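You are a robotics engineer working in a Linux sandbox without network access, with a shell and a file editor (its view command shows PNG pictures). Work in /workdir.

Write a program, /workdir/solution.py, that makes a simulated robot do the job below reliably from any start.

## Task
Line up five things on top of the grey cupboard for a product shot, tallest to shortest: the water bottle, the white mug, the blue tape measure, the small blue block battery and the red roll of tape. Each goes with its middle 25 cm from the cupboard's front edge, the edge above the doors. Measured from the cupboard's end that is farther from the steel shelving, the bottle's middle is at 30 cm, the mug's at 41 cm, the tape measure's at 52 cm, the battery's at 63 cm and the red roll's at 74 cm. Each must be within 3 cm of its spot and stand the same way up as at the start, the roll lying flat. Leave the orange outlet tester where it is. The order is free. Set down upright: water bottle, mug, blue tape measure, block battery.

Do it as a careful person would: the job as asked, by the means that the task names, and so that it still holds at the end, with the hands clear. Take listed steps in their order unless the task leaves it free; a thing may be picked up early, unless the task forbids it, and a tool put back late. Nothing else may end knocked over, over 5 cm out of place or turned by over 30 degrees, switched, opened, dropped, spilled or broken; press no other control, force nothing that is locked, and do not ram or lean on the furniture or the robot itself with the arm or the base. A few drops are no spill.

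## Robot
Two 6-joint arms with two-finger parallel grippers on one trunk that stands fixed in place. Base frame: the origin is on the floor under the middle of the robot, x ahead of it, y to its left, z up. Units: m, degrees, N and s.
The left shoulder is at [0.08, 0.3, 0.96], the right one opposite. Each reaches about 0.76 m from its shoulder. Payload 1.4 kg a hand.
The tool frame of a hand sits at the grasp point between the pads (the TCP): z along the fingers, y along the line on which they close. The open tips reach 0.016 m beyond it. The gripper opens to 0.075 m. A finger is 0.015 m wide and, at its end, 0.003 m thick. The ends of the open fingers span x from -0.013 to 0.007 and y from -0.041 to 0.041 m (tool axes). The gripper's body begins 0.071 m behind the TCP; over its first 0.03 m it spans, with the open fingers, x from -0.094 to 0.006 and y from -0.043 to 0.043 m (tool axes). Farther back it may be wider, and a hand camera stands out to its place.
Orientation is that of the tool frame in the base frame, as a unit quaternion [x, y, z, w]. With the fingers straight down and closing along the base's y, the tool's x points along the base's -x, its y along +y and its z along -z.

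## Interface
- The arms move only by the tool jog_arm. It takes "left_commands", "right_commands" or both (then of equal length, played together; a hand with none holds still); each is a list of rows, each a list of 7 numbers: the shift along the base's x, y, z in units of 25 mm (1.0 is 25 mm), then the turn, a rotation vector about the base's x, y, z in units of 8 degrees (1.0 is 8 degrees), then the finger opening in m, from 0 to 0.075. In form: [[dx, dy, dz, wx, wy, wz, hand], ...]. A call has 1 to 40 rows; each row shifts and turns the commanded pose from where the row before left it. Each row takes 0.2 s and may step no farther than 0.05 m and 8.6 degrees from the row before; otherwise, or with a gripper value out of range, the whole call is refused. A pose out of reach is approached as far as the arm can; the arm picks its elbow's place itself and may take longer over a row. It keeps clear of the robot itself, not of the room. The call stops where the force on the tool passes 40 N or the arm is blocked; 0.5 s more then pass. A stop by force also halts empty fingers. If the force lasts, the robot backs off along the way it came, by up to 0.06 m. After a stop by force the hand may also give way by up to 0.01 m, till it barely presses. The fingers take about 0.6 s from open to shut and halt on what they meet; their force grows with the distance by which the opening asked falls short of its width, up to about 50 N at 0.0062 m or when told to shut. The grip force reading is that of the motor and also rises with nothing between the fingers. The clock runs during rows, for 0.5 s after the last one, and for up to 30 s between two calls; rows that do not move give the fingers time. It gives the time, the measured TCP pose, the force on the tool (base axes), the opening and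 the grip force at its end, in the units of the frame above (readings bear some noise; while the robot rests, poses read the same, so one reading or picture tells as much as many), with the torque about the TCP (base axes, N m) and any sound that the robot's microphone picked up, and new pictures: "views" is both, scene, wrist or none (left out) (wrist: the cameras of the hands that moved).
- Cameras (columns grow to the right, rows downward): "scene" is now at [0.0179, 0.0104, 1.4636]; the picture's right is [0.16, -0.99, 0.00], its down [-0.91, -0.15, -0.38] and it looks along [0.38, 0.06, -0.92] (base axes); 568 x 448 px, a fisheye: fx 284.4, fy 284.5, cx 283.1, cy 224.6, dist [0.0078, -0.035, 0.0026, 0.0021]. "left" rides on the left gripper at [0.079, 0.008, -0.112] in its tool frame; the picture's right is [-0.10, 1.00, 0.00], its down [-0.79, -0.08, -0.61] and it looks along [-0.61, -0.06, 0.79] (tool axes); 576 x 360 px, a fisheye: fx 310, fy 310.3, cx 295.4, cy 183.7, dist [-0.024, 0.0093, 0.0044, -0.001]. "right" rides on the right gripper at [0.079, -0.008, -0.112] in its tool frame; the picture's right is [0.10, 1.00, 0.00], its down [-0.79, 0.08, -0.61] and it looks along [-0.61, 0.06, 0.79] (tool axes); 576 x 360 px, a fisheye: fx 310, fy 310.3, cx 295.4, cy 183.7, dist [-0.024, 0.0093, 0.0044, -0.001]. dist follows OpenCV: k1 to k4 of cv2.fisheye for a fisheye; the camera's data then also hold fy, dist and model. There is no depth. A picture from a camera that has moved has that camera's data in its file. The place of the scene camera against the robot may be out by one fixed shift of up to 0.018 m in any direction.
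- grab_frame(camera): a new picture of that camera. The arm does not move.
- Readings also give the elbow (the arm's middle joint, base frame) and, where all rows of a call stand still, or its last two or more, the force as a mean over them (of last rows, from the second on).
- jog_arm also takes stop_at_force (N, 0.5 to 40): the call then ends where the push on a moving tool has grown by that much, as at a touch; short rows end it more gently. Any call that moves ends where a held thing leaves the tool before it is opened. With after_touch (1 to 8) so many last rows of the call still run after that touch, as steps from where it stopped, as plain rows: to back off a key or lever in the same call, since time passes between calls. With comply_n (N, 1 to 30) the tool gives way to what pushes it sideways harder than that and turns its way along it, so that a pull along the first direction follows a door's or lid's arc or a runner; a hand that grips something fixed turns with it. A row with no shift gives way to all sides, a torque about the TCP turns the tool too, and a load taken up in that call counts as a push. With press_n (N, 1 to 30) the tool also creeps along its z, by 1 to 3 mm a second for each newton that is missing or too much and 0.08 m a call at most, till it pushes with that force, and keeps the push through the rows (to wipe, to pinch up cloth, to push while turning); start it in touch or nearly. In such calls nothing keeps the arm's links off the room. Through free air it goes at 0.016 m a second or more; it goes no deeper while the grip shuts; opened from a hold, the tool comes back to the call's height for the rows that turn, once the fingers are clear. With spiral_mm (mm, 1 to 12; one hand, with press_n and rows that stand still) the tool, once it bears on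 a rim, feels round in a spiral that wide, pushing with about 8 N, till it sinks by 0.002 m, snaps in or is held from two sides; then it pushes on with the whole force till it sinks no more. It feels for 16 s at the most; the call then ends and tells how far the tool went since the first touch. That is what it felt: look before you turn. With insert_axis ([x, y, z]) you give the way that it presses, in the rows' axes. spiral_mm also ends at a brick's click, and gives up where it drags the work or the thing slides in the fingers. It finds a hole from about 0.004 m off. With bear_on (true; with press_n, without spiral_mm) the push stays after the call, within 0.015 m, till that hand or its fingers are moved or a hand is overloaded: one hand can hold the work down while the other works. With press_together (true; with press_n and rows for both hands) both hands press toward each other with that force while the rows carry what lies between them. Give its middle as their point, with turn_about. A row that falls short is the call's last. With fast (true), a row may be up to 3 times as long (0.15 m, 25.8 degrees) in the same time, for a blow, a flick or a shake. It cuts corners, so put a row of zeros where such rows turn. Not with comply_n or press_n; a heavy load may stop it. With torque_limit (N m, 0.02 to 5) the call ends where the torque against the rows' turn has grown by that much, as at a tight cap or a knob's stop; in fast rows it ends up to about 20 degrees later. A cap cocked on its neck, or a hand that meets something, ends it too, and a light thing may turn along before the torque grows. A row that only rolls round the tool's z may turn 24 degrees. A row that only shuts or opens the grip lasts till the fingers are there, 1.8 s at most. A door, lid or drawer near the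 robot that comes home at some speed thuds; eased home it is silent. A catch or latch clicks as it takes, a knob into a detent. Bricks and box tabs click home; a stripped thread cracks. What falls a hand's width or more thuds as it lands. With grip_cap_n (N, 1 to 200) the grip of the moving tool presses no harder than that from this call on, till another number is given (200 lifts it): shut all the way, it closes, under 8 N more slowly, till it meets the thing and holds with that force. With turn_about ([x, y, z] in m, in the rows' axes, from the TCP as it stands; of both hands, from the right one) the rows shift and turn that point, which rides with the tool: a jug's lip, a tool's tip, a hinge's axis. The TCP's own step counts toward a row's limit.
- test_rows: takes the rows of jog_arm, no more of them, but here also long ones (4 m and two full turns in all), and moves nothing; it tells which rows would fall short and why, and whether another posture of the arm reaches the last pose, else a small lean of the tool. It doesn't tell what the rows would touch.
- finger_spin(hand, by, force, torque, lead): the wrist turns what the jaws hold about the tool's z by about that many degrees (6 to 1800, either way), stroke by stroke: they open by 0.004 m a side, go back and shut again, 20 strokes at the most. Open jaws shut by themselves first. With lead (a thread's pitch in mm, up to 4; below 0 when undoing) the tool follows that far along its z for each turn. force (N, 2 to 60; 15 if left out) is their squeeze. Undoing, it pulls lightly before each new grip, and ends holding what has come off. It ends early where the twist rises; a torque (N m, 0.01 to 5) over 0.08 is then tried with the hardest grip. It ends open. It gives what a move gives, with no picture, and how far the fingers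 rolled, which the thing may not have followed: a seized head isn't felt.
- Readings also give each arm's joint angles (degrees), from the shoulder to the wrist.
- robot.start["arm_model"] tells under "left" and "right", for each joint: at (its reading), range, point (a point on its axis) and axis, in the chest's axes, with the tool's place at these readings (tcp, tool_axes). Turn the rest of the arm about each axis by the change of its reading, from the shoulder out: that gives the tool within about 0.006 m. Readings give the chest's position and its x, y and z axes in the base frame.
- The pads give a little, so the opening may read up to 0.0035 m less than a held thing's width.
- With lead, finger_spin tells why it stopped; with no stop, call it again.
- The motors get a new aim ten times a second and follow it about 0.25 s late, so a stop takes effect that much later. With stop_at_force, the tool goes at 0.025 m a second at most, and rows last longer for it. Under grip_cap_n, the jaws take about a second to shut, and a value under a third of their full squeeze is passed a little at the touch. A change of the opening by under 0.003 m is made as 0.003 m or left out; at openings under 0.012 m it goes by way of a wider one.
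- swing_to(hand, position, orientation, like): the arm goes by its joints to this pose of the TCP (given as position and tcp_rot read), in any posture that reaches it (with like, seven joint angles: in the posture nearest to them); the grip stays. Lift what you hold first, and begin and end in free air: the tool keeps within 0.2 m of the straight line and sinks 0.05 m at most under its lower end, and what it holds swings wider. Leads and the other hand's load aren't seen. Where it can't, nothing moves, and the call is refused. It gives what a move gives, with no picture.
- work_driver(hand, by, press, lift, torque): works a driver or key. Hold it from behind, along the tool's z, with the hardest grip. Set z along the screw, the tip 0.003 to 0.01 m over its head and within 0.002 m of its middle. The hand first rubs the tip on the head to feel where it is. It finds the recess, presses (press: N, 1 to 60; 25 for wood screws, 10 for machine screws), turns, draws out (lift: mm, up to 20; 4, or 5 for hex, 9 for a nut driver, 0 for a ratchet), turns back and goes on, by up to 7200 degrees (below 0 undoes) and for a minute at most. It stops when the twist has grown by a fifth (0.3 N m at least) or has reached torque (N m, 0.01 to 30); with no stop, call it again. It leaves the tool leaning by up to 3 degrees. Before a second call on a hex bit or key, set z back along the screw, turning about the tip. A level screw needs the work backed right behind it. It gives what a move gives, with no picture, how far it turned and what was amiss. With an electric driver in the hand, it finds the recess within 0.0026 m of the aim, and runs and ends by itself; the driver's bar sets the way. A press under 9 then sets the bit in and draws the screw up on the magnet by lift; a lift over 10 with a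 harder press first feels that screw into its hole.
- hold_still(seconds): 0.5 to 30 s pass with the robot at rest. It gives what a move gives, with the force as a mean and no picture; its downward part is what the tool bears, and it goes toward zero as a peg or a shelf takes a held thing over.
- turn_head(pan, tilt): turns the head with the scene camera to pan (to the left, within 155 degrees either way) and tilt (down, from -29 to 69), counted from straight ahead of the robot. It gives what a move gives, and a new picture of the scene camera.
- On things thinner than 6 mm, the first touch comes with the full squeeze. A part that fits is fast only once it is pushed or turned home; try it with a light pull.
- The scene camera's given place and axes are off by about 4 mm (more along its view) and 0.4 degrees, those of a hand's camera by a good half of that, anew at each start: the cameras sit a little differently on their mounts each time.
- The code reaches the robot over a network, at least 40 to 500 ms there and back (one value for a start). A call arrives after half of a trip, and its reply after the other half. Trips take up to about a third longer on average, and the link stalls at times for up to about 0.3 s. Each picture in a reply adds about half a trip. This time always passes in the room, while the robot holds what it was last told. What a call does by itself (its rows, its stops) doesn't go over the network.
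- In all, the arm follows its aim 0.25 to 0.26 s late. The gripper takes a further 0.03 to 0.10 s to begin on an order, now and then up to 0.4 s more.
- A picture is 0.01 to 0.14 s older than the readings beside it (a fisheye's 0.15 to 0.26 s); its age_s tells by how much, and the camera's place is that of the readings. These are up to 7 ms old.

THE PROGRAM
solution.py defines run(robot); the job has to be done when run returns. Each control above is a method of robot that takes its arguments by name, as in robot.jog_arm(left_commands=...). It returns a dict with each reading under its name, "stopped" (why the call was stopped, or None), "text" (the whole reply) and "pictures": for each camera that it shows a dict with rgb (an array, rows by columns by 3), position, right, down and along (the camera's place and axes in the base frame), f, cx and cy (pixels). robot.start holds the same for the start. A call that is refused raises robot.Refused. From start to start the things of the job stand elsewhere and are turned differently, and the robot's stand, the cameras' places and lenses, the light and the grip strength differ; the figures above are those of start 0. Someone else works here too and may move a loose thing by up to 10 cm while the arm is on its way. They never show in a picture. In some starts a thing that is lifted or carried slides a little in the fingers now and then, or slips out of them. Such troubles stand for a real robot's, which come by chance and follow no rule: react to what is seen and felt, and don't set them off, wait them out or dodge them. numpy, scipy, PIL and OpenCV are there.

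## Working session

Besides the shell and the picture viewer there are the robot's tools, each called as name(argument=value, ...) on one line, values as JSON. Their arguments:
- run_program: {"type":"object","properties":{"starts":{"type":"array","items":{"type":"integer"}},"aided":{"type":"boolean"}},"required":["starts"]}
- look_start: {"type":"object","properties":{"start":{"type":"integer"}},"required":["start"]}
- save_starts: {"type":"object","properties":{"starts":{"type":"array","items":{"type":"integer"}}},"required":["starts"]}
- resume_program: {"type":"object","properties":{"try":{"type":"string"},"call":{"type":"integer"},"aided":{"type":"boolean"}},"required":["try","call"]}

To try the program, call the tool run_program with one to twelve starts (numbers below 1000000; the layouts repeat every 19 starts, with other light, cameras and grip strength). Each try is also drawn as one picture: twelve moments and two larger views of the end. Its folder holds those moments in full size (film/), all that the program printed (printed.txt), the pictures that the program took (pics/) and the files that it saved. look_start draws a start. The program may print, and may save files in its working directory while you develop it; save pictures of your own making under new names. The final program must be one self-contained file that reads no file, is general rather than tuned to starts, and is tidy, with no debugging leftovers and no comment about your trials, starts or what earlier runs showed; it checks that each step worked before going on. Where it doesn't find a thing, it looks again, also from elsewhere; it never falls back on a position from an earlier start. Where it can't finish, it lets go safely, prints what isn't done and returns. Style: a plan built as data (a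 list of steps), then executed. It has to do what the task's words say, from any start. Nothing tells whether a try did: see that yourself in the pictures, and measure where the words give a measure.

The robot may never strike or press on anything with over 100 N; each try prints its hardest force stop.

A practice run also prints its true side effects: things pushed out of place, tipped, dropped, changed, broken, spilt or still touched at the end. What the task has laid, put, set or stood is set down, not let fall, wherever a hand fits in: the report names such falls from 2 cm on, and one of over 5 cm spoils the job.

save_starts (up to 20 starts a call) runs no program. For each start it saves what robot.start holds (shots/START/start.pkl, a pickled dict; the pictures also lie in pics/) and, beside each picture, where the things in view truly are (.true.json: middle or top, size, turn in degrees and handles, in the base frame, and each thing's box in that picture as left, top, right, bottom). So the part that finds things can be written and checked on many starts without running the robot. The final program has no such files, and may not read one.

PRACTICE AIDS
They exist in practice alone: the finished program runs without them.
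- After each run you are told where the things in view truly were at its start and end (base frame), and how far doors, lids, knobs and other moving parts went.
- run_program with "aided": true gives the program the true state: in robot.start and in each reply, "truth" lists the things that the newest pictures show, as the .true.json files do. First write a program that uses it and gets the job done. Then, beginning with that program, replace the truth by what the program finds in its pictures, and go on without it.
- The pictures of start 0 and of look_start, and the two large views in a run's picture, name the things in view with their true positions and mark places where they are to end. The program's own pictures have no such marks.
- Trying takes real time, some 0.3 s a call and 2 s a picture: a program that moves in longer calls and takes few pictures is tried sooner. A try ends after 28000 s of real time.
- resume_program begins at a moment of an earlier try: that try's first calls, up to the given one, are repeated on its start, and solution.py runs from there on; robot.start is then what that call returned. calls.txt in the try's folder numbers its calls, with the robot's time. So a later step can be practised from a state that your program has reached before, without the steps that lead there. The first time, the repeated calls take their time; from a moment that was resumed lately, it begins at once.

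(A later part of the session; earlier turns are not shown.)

```bash
cd /workdir; ls; ls dev src runs; wc -l src/*; cat dev/mk.sh; cat src/00_head.py src/10_geometry.py src/20_things.py
```

```text
dev
pics
runs
shots
solution.py
src
start0
dev:
an.py
base.py
cal.pkl
cal.py
e1.py
e2.py
e3.py
kin0.py
lagfit.py
lib.py
lines.py
mk.sh
ov.py
shape.py
sheet.py
show.py
sol.py
t.py
t2.py
tp.py
ts.py
wrap.py
x1.py

runs:
002_start1
003_start0
004_start0
005_start1
005_start10
005_start11
005_start12
005_start2
005_start3
005_start4
005_start5
005_start6
005_start7
005_start8
005_start9
006_start1
007_start0
007_start2
007_start3
007_start4
007_start5
007_start6
008_start3

src:
00_head.py
10_geometry.py
20_things.py
30_vision.py
40_kinematics.py
50_arm.py
60_plan.py
70_job.py
   21 src/00_head.py
   64 src/10_geometry.py
  105 src/20_things.py
  293 src/30_vision.py
   82 src/40_kinematics.py
  180 src/50_arm.py
  276 src/60_plan.py
  247 src/70_job.py
 1268 total
#!/bin/sh
cd /workdir; if [ "$1" = final ]; then cat src/*.py > solution.py; else cat src/*.py dev/wrap.py $1 > solution.py; fi; python3 -m py_compile solution.py && rm -rf __pycache__
"""Line up five things on the cupboard, tallest to shortest.

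The head camera maps the cupboard and the things on it.  A planner turns the map
into a list of steps, each of which takes one thing to one spot with one hand.  The
hand cameras tell where the hands truly are.  After every step the map is renewed,
and the plan is made afresh wherever the two no longer agree.

Units are metres and radians, in the robot's base frame.
"""
import heapq
import itertools
from dataclasses import dataclass, field, replace

import cv2
import numpy as np
from scipy.sparse import csr_matrix
from scipy.sparse.csgraph import dijkstra
from scipy.spatial.transform import Rotation

DEG = np.pi / 180
UP = np.array([0.0, 0.0, 1.0])


# ---------------------------------------------------------------- geometry

def turn(axis, angle):
    """The rotation by an angle about the x, y or z axis (0, 1, 2)."""
    c, s = np.cos(angle), np.sin(angle)
    i, j = (axis + 1) % 3, (axis + 2) % 3
    rot = np.eye(3)
    rot[i, i], rot[i, j], rot[j, i], rot[j, j] = c, -s, s, c
    return rot


def wrap(angle, period=2 * np.pi):
    return (angle + period / 2) % period - period / 2


@dataclass
class Frame:
    """A place and three axes (the columns of rot)."""
    pos: np.ndarray
    rot: np.ndarray

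    def __matmul__(self, other):
        return Frame(self.pos + self.rot @ other.pos, self.rot @ other.rot)

    def __call__(self, points):
        return np.asarray(points) @ self.rot.T + self.pos

    def inverse(self):
        return Frame(-self.rot.T @ self.pos, self.rot.T)

    def shifted(self, shift):
        return Frame(self.pos + shift, self.rot)

    def moved(self, twist):
        """Shifted by twist[:3], and turned about its own origin by twist[3:]."""
        return Frame(self.pos + twist[:3], Rotation.from_rotvec(twist[3:]).as_matrix() @ self.rot)

    def twist_to(self, other):
        return np.r_[other.pos - self.pos, Rotation.from_matrix(other.rot @ self.rot.T).as_rotvec()]


def standing(pose):
    """The frame of something that stands on the cupboard at (x, y, yaw)."""
    return Frame(np.array([pose[0], pose[1], TOP]), turn(2, pose[2]))


def ring(radius, *heights, sides=24):
    a = np.arange(sides) * 2 * np.pi / sides
    return np.vstack([np.c_[radius * np.cos(a), radius * np.sin(a), np.full(sides, z)] for z in heights])


def block(xs, ys, zs):
    return np.array(list(itertools.product(xs, ys, zs)), float)


def slab(profile, *ys):
    """An (x, z) profile, repeated at each y."""
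    return np.array([[x, y, z] for x, z in profile for y in ys])


def arc(x, z, radius, start=0, end=360):
    return [(x + radius * np.cos(a), z + radius * np.sin(a)) for a in np.arange(start, end + 1, 15) * DEG]


# ---------------------------------------------------------------- what is in the room

TOP = 0.88                      # height of the cupboard
LENGTH, DEPTH = 1.0, 0.43       # of its top, whose frame is in the middle of the front edge
DOOR = 0.019                    # how far the doors stand out before that edge
RED, YELLOW, BLUE, DARK, EDGE, SEAM = range(6)      # what an outline shows as in a picture

CUPBOARD_LINES = [
    ((DEPTH, -LENGTH / 2, 0), (DEPTH, LENGTH / 2, 0), EDGE),
    ((0, LENGTH / 2, 0), (DEPTH, LENGTH / 2, 0), EDGE),
    ((0, -LENGTH / 2, 0), (DEPTH, -LENGTH / 2, 0), EDGE),
    ((-0.001, -LENGTH / 2, -0.002), (-0.001, LENGTH / 2, -0.002), SEAM),
    ((-DOOR, 0, -0.01), (-DOOR, 0, -0.3), SEAM),
]


@dataclass
class Mark:
    """A convex part of a thing whose outline can be seen; a flat one only from the side it faces."""
    points: np.ndarray
    cue: int
    weight: float = 1.0
    facing: tuple = None


@dataclass
class Grasp:
    """How a thing is taken: where the grasp point goes, counted from the middle of its foot."""
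    height: float
    pitches: tuple              # in degrees, the best first
    ways_in: tuple              # each a list of (back, up) from the grasp, the first far enough off for a look
    widths: tuple               # between the fingers, when they point along the thing's x or y; round things have one
    weight: float               # N
    ahead: float = 0.0
    aside: float = 0.0          # to the left or the right
    gap: float = 0.014          # at each finger, when open


@dataclass
class Kind:
    """The shape of a thing, about the middle of its foot."""
    marks: list
    solids: list                # convex bodies that make it up
    posts: list                 # upright cylinders (x, y, radius, height) that enclose it
    grasp: Grasp = None
    period: float = 0.0         # the turn after which its marks look the same; 0 if they are round
    middle: float = 0.0         # how far along its x the middle of the whole thing lies


CAP = ring(0.0145, 0.199, 0.2155)
LABEL = ring(0.032, 0.0625, 0.110)
MUG = np.r_[ring(0.031, 0), ring(0.038, 0.008), ring(0.04, 0.0955)]
HANDLE = slab([(0.035, 0.02), (0.06, 0.035), (0.077, 0.06), (0.072, 0.082), (0.038, 0.088)], -0.006, 0.006)
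HANDLE_CORE = slab(arc(0.045, 0.058, 0.027, -75, 90), 0)
DISC = arc(0.002, 0.0335, 0.026)
CASE = np.r_[slab([(-0.0305, 0), (0.036, 0)] + arc(0.002, 0.034, 0.032, 0, 180), -0.014, 0.014),
             slab(DISC, -0.0165, 0.0165)]
BATTERY = block((-0.012, 0.012), (-0.0078, 0.0078), (0.0005, 0.0435))
ROLL = ring(0.0302, 0, 0.019)
TESTER = block((-0.016, 0.016), (-0.025, 0.025), (0.001, 0.026))

SLANT, DIVE = ((0.06, 0.05), (0.025, 0.02)), ((0.02, 0.08), (0.012, 0.035))
KINDS = {
    'water bottle': Kind(
        [Mark(CAP, YELLOW, 2), Mark(LABEL, EDGE)], [ring(0.032, 0, 0.14), np.r_[ring(0.032, 0.14), CAP]],
        [(0, 0, 0.033, 0.17), (0, 0, 0.02, 0.216)],
        Grasp(0.203, (5, 0, -8), (((0.1, 0.005), (0.045, 0)),), (0.031,), 4.9, ahead=-0.002, gap=0.02)),
    'red roll': Kind(
        [Mark(ROLL, RED)], [ROLL], [(0, 0, 0.031, 0.019)],
        Grasp(0.018, (42, 39), (((0.06, 0.05), (0.03, 0.012), (0.018, 0.002)), ((0.025, 0.08), (0.02, 0.03), (0.012, 0.004))),
              (0.062,), 0.4, ahead=-0.007)),
    'outlet tester': Kind(
        [Mark(TESTER, YELLOW)], [TESTER * [1.1, 1.8, 1.1]], [(0, y, 0.023, 0.028) for y in (-0.025, 0, 0.025)],
        period=np.pi),
    'tape measure': Kind(
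        [Mark(CASE, DARK, 2)] + [Mark(slab(DISC, 0.0165 * s), BLUE, 0.5, (0, s, 0)) for s in (-1, 1)], [CASE],
        [(x, 0, 0.018, 0.067) for x in (-0.022, -0.007, 0.007, 0.022)],
        Grasp(0.046, (37, 33, 43), (SLANT, DIVE), (0.032,), 2.2), np.pi),
    'battery': Kind(
        [Mark(BATTERY, BLUE)], [BATTERY], [(x, 0, 0.012, 0.048) for x in (-0.005, 0.005)],
        Grasp(0.034, (39, 35, 45), (SLANT, DIVE), (0.018, 0.026), 0.45, ahead=-0.003), np.pi),
    'mug': Kind(
        [Mark(MUG, EDGE, 2), Mark(ring(0.036, 0.0955), EDGE, 1, (0, 0, 1))], [MUG, HANDLE],
        [(0, 0, 0.04, 0.096), (0.05, 0, 0.01, 0.09), (0.068, 0, 0.01, 0.09)],
        Grasp(0.088, (35, 32, 29), (((0.03, 0.06), (0.004, 0.028)),), (0.008,), 3.0, ahead=0.002, aside=0.0355),
        middle=0.011),
}

FROM_FRONT = 0.25
FROM_END = {'water bottle': 0.30, 'mug': 0.41, 'tape measure': 0.52, 'battery': 0.63, 'red roll': 0.74}


def middle_of(name, pose):
    return standing(pose)([KINDS[name].middle, 0, 0])[:2]


def spot_of(name, cupboard):
    """Where a thing belongs.  Seen from the doors, the shelving stands at the cupboard's right."""
    return standing(cupboard)([FROM_FRONT, LENGTH / 2 - FROM_END[name], 0])[:2]


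def off_spot(name, poses):
    return np.linalg.norm(middle_of(name, poses[name]) - spot_of(name, poses['cupboard']))
```

```bash
cd /workdir; cat src/30_vision.py src/40_kinematics.py
```

```text
# ---------------------------------------------------------------- seeing

CELL = 0.05                     # things are sought in squares of this size
MATCH = 0.45                    # the least agreement with a picture at which a thing counts as seen


def edge_fields(rgb):
    """For each cue, a picture of complex numbers: the strength and direction of its outlines.

    A colour's field points out of the coloured thing.  Plain edges and seams have no
    inside, so their direction is held as a double angle.
    """
    im = cv2.GaussianBlur(rgb.astype(np.float32), (0, 0), 0.8)
    most, least = im.max(2), im.min(2)
    grey = (most - least < 0.25 * most) & (least > 60) & (most < 240)
    if grey.any():
        im *= 140 / np.median(im[grey], axis=0)
    r, g, b = im.transpose(2, 0, 1)
    level = im.mean(2) + 25
    light = np.log(level)

    def slope(cue, dx, dy):
        return cv2.Sobel(cue, cv2.CV_32F, dx, dy) / (8 if dx + dy == 1 else 4)

    def falling(cue):
        return -slope(cue, 1, 0) - 1j * slope(cue, 0, 1)

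    colours = [(r - g - abs(g - b)) / level * 8, (np.minimum(r, g) - b) / level * 11,
               (b - r) / level * 12, np.log(r + 25) * -11]
    edge = falling(light * 45)
    xx, yy, xy = slope(light, 2, 0), slope(light, 0, 2), slope(light, 1, 1)
    seam = (xx - yy + 2j * xy) * 50 * (xx + yy > 0)
    return np.array([falling(c) for c in colours] + [edge ** 2 / (abs(edge) + 1e-6), seam], np.complex64)


@dataclass
class Outline:
    """Points on the outlines that a camera should see, one row each."""
    points: np.ndarray          # in the room
    normal: np.ndarray          # in the picture, outward, as a complex number
    cue: np.ndarray
    weight: np.ndarray
    owner: np.ndarray

    def __getitem__(self, rows):
        return Outline(*(column[rows] for column in vars(self).values()))

    @staticmethod
    def join(outlines):
        return Outline(*map(np.concatenate, zip(*(vars(o).values() for o in outlines))))

    def direction(self):
        return np.where(self.cue >= EDGE, self.normal ** 2, self.normal)


class View:
    """A fisheye picture and where it was taken from.  Pixels are complex: column + i row."""

    def __init__(self, picture):
        axes = np.array([picture[k] for k in ('right', 'down', 'along')], float).T
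        self.camera = Frame(np.array(picture['position'], float), Rotation.from_matrix(axes).as_matrix())
        self.lens = [picture[k] for k in ('f', 'fy', 'cx', 'cy', 'dist')]
        self.height, self.width = picture['rgb'].shape[:2]
        self.grey = cv2.cvtColor(np.ascontiguousarray(picture['rgb'], np.uint8), cv2.COLOR_RGB2GRAY)
        self.sharp = edge_fields(picture['rgb'])
        self.blurred = {0: self.sharp / np.sqrt(1 + abs(self.sharp) ** 2)}
        self.blind = cv2.dilate(np.uint8(cv2.blur(picture['rgb'].max(2), (9, 9)) < 9), np.ones((15, 15), np.uint8))

    def pixels(self, points):
        fx, fy, cx, cy, dist = self.lens
        local = (points - self.camera.pos) @ self.camera.rot
        off = np.hypot(local[..., 0], local[..., 1]) + 1e-12
        angle = np.minimum(np.arctan2(off, local[..., 2]), 1.5)
        bent = angle * np.polyval([*dist[::-1], 1], angle ** 2) / off
        return cx + fx * bent * local[..., 0] + 1j * (cy + fy * bent * local[..., 1])

    def pixel_slopes(self, points):
        """How each point's pixel moves with the point's x, y and z."""
        return (self.pixels(points[:, None] + 1e-5 * np.eye(3)) - self.pixels(points)[:, None]) / 1e-5

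    def camera_slopes(self, points):
        """How each point's pixel moves with a twist of the camera."""
        slopes = self.pixel_slopes(points)
        return -np.c_[slopes, np.cross(points - self.camera.pos, slopes)]

    def index(self, pixels):
        """Row and column of the nearest pixel, and whether that is inside the picture."""
        col, row = np.rint(pixels.real).astype(int), np.rint(pixels.imag).astype(int)
        inside = (col > 2) & (col < self.width - 3) & (row > 2) & (row < self.height - 3)
        return row * inside, col * inside, inside

    def paint(self, image, points, value, margin=0):
        """Fill the outline of a convex body."""
        if ((points - self.camera.pos) @ self.camera.rot[:, 2]).max() > 0:
            points = np.vstack([points, (points[:, None] + points[::1 + len(points) // 12]).reshape(-1, 3) / 2])
            px = self.pixels(points)
            hull = cv2.convexHull(np.rint(np.c_[px.real, px.imag]).astype(np.int32))
            cv2.fillConvexPoly(image, hull, value)
            if margin:
                cv2.polylines(image, [hull], True, value, 2 * margin)

    def cover(self, poses):
        """For each pixel, how far off the nearest thing stands that it shows."""
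        cover = np.full((self.height, self.width), np.inf, np.float32)
        for name in sorted(set(poses) & set(KINDS), key=lambda n: -self.range(poses[n])):
            for solid in KINDS[name].solids:
                self.paint(cover, standing(poses[name])(solid), float(self.range(poses[name])), 2)
        cover[self.blind > 0] = 0
        return cover

    def range(self, pose):
        return np.hypot(pose[..., 0] - self.camera.pos[0], pose[..., 1] - self.camera.pos[1])

    def trace(self, starts, ends, count, cue, weight, owner):
        """Points spread evenly over the picture of a chain of straight pieces."""
        lengths = abs(self.pixels(ends) - self.pixels(starts)) + 1e-9
        along = (np.arange(count) + 0.5) / count * lengths.sum()
        piece = np.searchsorted(np.cumsum(lengths), along)
        share = 1 - (np.cumsum(lengths)[piece] - along) / lengths[piece]
        step = (ends - starts)[piece]
        points = starts[piece] + share[:, None] * step
        tangent = self.pixels(points + 1e-3 * step) - self.pixels(points) + 1e-15
        return Outline(points, -1j * tangent / abs(tangent), np.full(count, cue),
                       np.full(count, weight / count), np.full(count, owner, object))

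    def outline(self, name, frame):
        if name == 'cupboard':
            spans = [(frame([a]), frame([b]), np.linalg.norm(np.subtract(a, b)), cue) for a, b, cue in CUPBOARD_LINES]
            return Outline.join([self.trace(a, b, int(100 * size), cue, 2 * size, name) for a, b, size, cue in spans])
        parts = []
        for mark in KINDS[name].marks:
            points = frame(mark.points)
            sight = self.camera.pos - points.mean(0)
            if mark.facing is None or sight @ frame.rot @ mark.facing > 0.25 * np.linalg.norm(sight):
                px = self.pixels(points)
                hull = points[cv2.convexHull(np.float32(np.c_[px.real, px.imag]), returnPoints=False)[:, 0]]
                parts.append(self.trace(hull, np.roll(hull, -1, 0), 40, mark.cue, mark.weight, name))
        return Outline.join(parts)

    def visible(self, poses):
        """The outlines of the cupboard and the things, less what is hidden."""
        cover, parts = self.cover(poses), []
        for name, pose in poses.items():
            outline = self.outline(name, standing(pose))
            row, col, inside = self.index(self.pixels(outline.points))
            limit = np.inf if name == 'cupboard' else self.range(pose) - 1e-4
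            parts.append(outline[inside & (cover[row, col] >= limit)])
        return Outline.join(parts)

    def evidence(self, outline, pixels, blur=0):
        """From -1 to 1: how well the picture agrees with each point of an outline put at these pixels."""
        if blur not in self.blurred:
            self.blurred[blur] = np.array([cv2.GaussianBlur(f.real, (0, 0), blur) + 1j * cv2.GaussianBlur(f.imag, (0, 0), blur)
                                           for f in self.blurred[0] * (self.blind == 0)], np.complex64)
        row, col, inside = self.index(pixels)
        return (self.blurred[blur][outline.cue, row, col] * outline.direction().conj()).real * inside

    def nearest_edges(self, outline, reach):
        """For each point of an outline, how far out along its normal the picture has it, and how clearly."""
        steps = np.arange(-reach - 1, reach + 1.01, 0.5)
        px = self.pixels(outline.points)[:, None] + outline.normal[:, None] * steps
        cols = np.float32(px.real)
        rows = np.float32(px.imag.clip(0, self.height - 1) + outline.cue[:, None] * self.height)
        found = cv2.remap(self.sharp.view(np.float32).reshape(-1, self.width, 2), cols, rows, cv2.INTER_CUBIC)
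        profile = (found.view(np.complex64)[..., 0] * outline.direction().conj()[:, None]).real
        before, here, after = profile[:, :-4], profile[:, 2:-2], profile[:, 4:]
        peak = (here >= profile[:, 1:-3]) & (here >= profile[:, 3:-1]) & (here > 0)
        clear = peak * here / np.sqrt(1 + here ** 2)
        best = np.arange(len(px)), np.argmax(clear * np.exp(-0.5 * (steps[2:-2] / reach) ** 2), 1)
        fraction = (after - before)[best] / 2 / np.maximum((2 * here - before - after)[best], 1e-6)
        return steps[2:-2][best[1]] + fraction.clip(-0.5, 0.5), clear[best]

    def agreement(self, poses):
        """For each thing: the share of its outline that is in sight, and how well that part is matched."""
        seen, result = self.visible(poses), {}
        for name, pose in poses.items():
            part = seen[seen.owner == name]
            if len(part.points) < 4:
                result[name] = 0.0, 0.0
                continue
            off, clear = self.nearest_edges(part, 2)
            result[name] = (part.weight.sum() / self.outline(name, standing(pose)).weight.sum(),
                            np.average(clear * np.exp(-0.5 * (off / 1.5) ** 2), weights=part.weight))
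        return result

    def align(self, poses, spread, blurs=(8, 5, 3, 2, 1)):
        """Move the camera, within a covariance, to where the picture roughly fits the map."""
        random = np.random.default_rng(0)
        origin, doubt, scatter = self.camera, np.linalg.inv(spread), spread
        for blur in blurs:
            outline = self.visible(poses)
            twists = random.multivariate_normal(np.zeros(6), scatter, 3000)
            px = self.pixels(outline.points) + twists @ self.camera_slopes(outline.points).T
            away = twists + origin.twist_to(self.camera)
            score = (self.evidence(outline, px, blur) @ outline.weight * max(1, blur / 1.5)
                     - 0.03 * np.einsum('ij,jk,ik->i', away, doubt, away))
            best = twists[np.argsort(-score)[:40]]
            self.camera = self.camera.moved(best[:10].mean(0))
            scatter = 1.5 * np.cov(best.T) + 0.02 * scatter

    def fit(self, poses, freedom, origin, spread, reaches=(4, 3, 2, 2)):
        """Fit the camera and the things' poses to the picture.

        freedom gives the standard deviations (x, y, yaw) of the things that may move, and spread the
        covariance of the camera about origin.  Returns the poses and the covariance of the camera.
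        """
        names, now = list(freedom), dict(poses)
        prior = np.diag(np.r_[np.zeros(6), [1 / s ** 2 for n in names for s in freedom[n]]])
        prior[:6, :6] = np.linalg.inv(spread)
        information = prior
        for reach in reaches:
            outline = self.visible(now)
            if len(outline.points) == 0:
                break
            off, clear = self.nearest_edges(outline, reach)
            slopes = (self.camera_slopes(outline.points) * outline.normal.conj()[:, None]).real
            columns = [slopes]
            for name in names:
                spin = np.cross(UP, outline.points - standing(now[name]).pos)
                own = np.c_[-slopes[:, :2], -(slopes[:, :3] * spin).sum(1)]
                columns.append(own * (outline.owner == name)[:, None])
            slopes = np.hstack(columns)
            away = np.concatenate([origin.twist_to(self.camera)] + [now[n] - poses[n] for n in names])
            step = np.zeros(len(prior))
            for _ in range(4):
                weight = 30 * outline.weight * clear ** 2 / (1 + ((off - slopes @ step) / (0.35 * reach)) ** 2) ** 2
                information = prior + slopes.T * weight @ slopes
                step = np.linalg.solve(information, slopes.T * weight @ off - prior @ away)
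            self.camera = self.camera.moved(step[:6])
            for name, change in zip(names, step[6:].reshape(-1, 3)):
                now[name] = now[name] + change
        return now, np.linalg.inv(information)[:6, :6]

    def search(self, name, cells, yaws, others, step=0.004, blur=0):
        """The best score and pose of a thing in the square cells with these middles, given the others."""
        ticks = np.arange(-CELL / 2, CELL / 2, step)
        shifts = block(ticks, ticks, [0])
        cover, best = self.cover(others), (-np.inf, None)
        for middle, yaw in itertools.product(cells, yaws):
            poses = np.r_[middle, yaw] + shifts
            outline = self.outline(name, standing(np.r_[middle, yaw]))
            px = self.pixels(outline.points) + shifts @ self.pixel_slopes(outline.points).T
            row, col, inside = self.index(px)
            shown = inside & (cover[row, col] > self.range(poses)[:, None])
            score = (self.evidence(outline, px, blur) * shown) @ outline.weight / (
                0.75 * shown @ outline.weight + 0.25 * outline.weight.sum())
            for other in set(others) & set(KINDS):
                score[np.hypot(*(poses - others[other])[:, :2].T) < girth(name) + girth(other) - 0.008] = -1
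            if score.max() > best[0]:
                best = score.max(), poses[score.argmax()]
        return best

    def find_cupboard(self):
        """The cupboard's pose, or None.  Levels the camera and sets its height by it."""
        cells = block(np.arange(0.35, 0.61, CELL), np.arange(-0.4, 0.41, CELL), [0])[:, :2]
        pose = self.search('cupboard', cells, np.arange(-9, 10, 3) * DEG, {}, step=0.0125, blur=3)[1]
        origin, spread = self.camera, np.diag(np.r_[1e-4, 1e-4, 0.012, 0.6 * DEG, 0.6 * DEG, 1e-4] ** 2)
        poses = self.fit({'cupboard': pose}, {'cupboard': (0.05, 0.05, 0.1)}, origin, spread, (8, 6, 4, 3, 2, 2))[0]
        return poses['cupboard'] if self.agreement(poses)['cupboard'][1] > 0.65 else None

    def refine(self, name, poses, shift=0.01, spin=0.5):
        """The poses with one thing fitted closely to the picture; the camera stays."""
        return self.fit(poses, {name: (shift, shift, spin)}, self.camera, 1e-10 * np.eye(6))[0]

    def find(self, name, others):
        """Where a thing stands on the cupboard, or None."""
        cells = standing(others['cupboard'])(
            block(np.arange(0.01, DEPTH, CELL), np.arange(CELL / 2 - LENGTH / 2, LENGTH / 2, CELL), [0]))[:, :2]
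        period = KINDS[name].period
        score, pose = self.search(name, cells, np.arange(0, period or 1e-9, 30 * DEG), others)
        if period:
            score, pose = self.search(name, [pose[:2]], np.arange(0, period, 10 * DEG), others, step=0.002)
        poses = self.refine(name, {**others, name: pose})
        share, match = self.agreement(poses)[name]
        return poses[name] if score > 0.3 and share > 0.25 and match > MATCH else None

    def handle_yaw(self, poses):
        """The way the mug's handle points: where white shows beside its body, or else where it is hidden."""
        pose = poses['mug']
        hidden = np.uint8(self.cover({n: p for n, p in poses.items() if n != 'mug'}) < np.inf)
        self.paint(hidden, standing(pose)(MUG), 1, 1)
        bright = np.tanh((self.grey / (cv2.medianBlur(self.grey, 15) + 1.0) - 1) / 0.12)
        yaws = pose[2] + np.arange(-180, 180, 5) * DEG
        row, col, inside = self.index(self.pixels(np.array([standing([*pose[:2], yaw])(HANDLE_CORE) for yaw in yaws])))
        score = ((bright[row, col] - 0.3) * inside * (hidden[row, col] == 0)).sum(1)
        return wrap(yaws[np.argmax(score + 0.2 * np.cos(yaws - pose[2]))])


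def girth(name):
    """How near to its middle another thing can come."""
    return np.abs(KINDS[name].solids[0][:, :2]).max(0).min()


# ---------------------------------------------------------------- the arms' build

SIDES = {'left': 1, 'right': -1}
OFFSET, UPPER_ARM, FOREARM, WRIST = 0.02, 0.264, 0.2522, 0.074
FLANGE = np.array([0.044, 0, 0.1663])               # from the wrist to the grasp point, in tool axes
JOINT_RANGE = np.array([(-100, -80, 0, -68, -80, -110), (100, 110, 152, 95, 80, 110)]) * DEG
WIDEST = 0.075

# A finger, with y counted outward from its pad, and the gripper's body behind it; tool axes.
FINGER = np.array([(0.004, 0.001, 0.016), (0.005, 0.006, 0), (-0.004, 0, 0.016), (-0.018, 0, 0), (0.006, 0, -0.052),
                   (0.006, 0.024, -0.058), (-0.005, 0.034, -0.062), (-0.06, 0, -0.06), (-0.06, 0.02, -0.062)])
PALM = block((-0.094, 0.006), (-0.048, 0.048), (-0.1, -0.058))


def stance_frame(stance):
    """The tool's frame for (x, y, z, yaw, pitch): fingers pointing along yaw, pitch below the level.

    They close level, and the hand's camera hangs under them.  Takes rows of stances too.
    """
    stance = np.asarray(stance, float)
    yaw, pitch = stance[..., 3], stance[..., 4]
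    along = np.stack([np.cos(pitch) * np.cos(yaw), np.cos(pitch) * np.sin(yaw), -np.sin(pitch)], -1)
    across = np.stack([-np.sin(yaw), np.cos(yaw), 0 * yaw], -1)
    return Frame(stance[..., :3], np.stack([np.cross(across, along), across, along], -1))


def shoulder(side):
    return np.array([0.06, 0.3 * SIDES[side], 0.96])


def forward(side, joints):
    """The tool's frame, and a point on each joint's axis and that axis."""
    rot, point, points, axes = np.eye(3), shoulder(side), [], []
    links = [(2, (OFFSET, 0, 0)), (1, (0, 0, UPPER_ARM)), (1, (0, 0, FOREARM)), (1, (0, 0, WRIST)), (0, (0, 0, 0))]
    for angle, (axis, link) in zip(joints, links):
        points.append(point)
        axes.append(rot[:, axis])
        rot = rot @ turn(axis, angle)
        point = point + rot @ link
    rot = rot @ turn(2, joints[5])
    return Frame(point + rot @ FLANGE, rot), np.array(points + [point]), np.array(axes + [rot[:, 2]])


def inverse(side, tool):
    """The joints that put the tool there, and how much farther the arm could stretch.  Takes rows too."""
    x, y, z = np.moveaxis(tool.pos - tool.rot @ FLANGE - shoulder(side), -1, 0)
    swing = np.arctan2(y, x)
    axes = np.moveaxis(tool.rot, (-2, -1), (0, 1))
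    ahead, across = axes[0] * np.cos(swing) + axes[1] * np.sin(swing), axes[1] * np.cos(swing) - axes[0] * np.sin(swing)
    lean = np.arctan2(ahead[2], axes[2, 2]) % (2 * np.pi)
    out, up = np.hypot(x, y) - OFFSET - WRIST * np.sin(lean), z - WRIST * np.cos(lean)
    span = np.hypot(out, up)
    elbow = np.arccos(np.clip((span ** 2 - UPPER_ARM ** 2 - FOREARM ** 2) / (2 * UPPER_ARM * FOREARM), -1, 1))
    lift = np.arctan2(out, up) - np.arctan2(FOREARM * np.sin(elbow), UPPER_ARM + FOREARM * np.cos(elbow))
    under = ahead * np.cos(lean) - axes[2] * np.sin(lean)
    joints = [swing, lift, elbow, lean - lift - elbow, -np.arcsin(across[2]), np.arctan2(-under[1], under[0])]
    return np.stack(joints, -1), UPPER_ARM + FOREARM - span


def holding_torques(side, joints, weight, centre):
    """What each joint bears for a weight that hangs at this point of the tool."""
    tool, points, axes = forward(side, joints)
    return weight * np.cross(axes, tool(centre) - points)[:, 2]


def fingers(opening):
    return [(FINGER + [0, opening / 2, 0]) * [1, s, 1] for s in (1, -1)]


def tool_reading(reply, side):
    return Frame(np.array(reply[side + '_position'], float), Rotation.from_quat(reply[side + '_tcp_rot']).as_matrix())


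def hand_view(reply, side):
    """The picture of a hand's camera with that hand blanked out, and where the camera sits on the tool."""
    view, tool = View(reply['pictures'][side]), tool_reading(reply, side)
    palm = [block((-0.094, 0.006), (y, y + 0.01), (-0.08, -0.058)) for y in np.arange(-0.06, 0.06, 0.01)]
    for body in fingers(reply[side + '_gripper_width']) + palm:
        view.paint(view.blind, tool(body), 1, 5)
    return view, tool.inverse() @ view.camera
```

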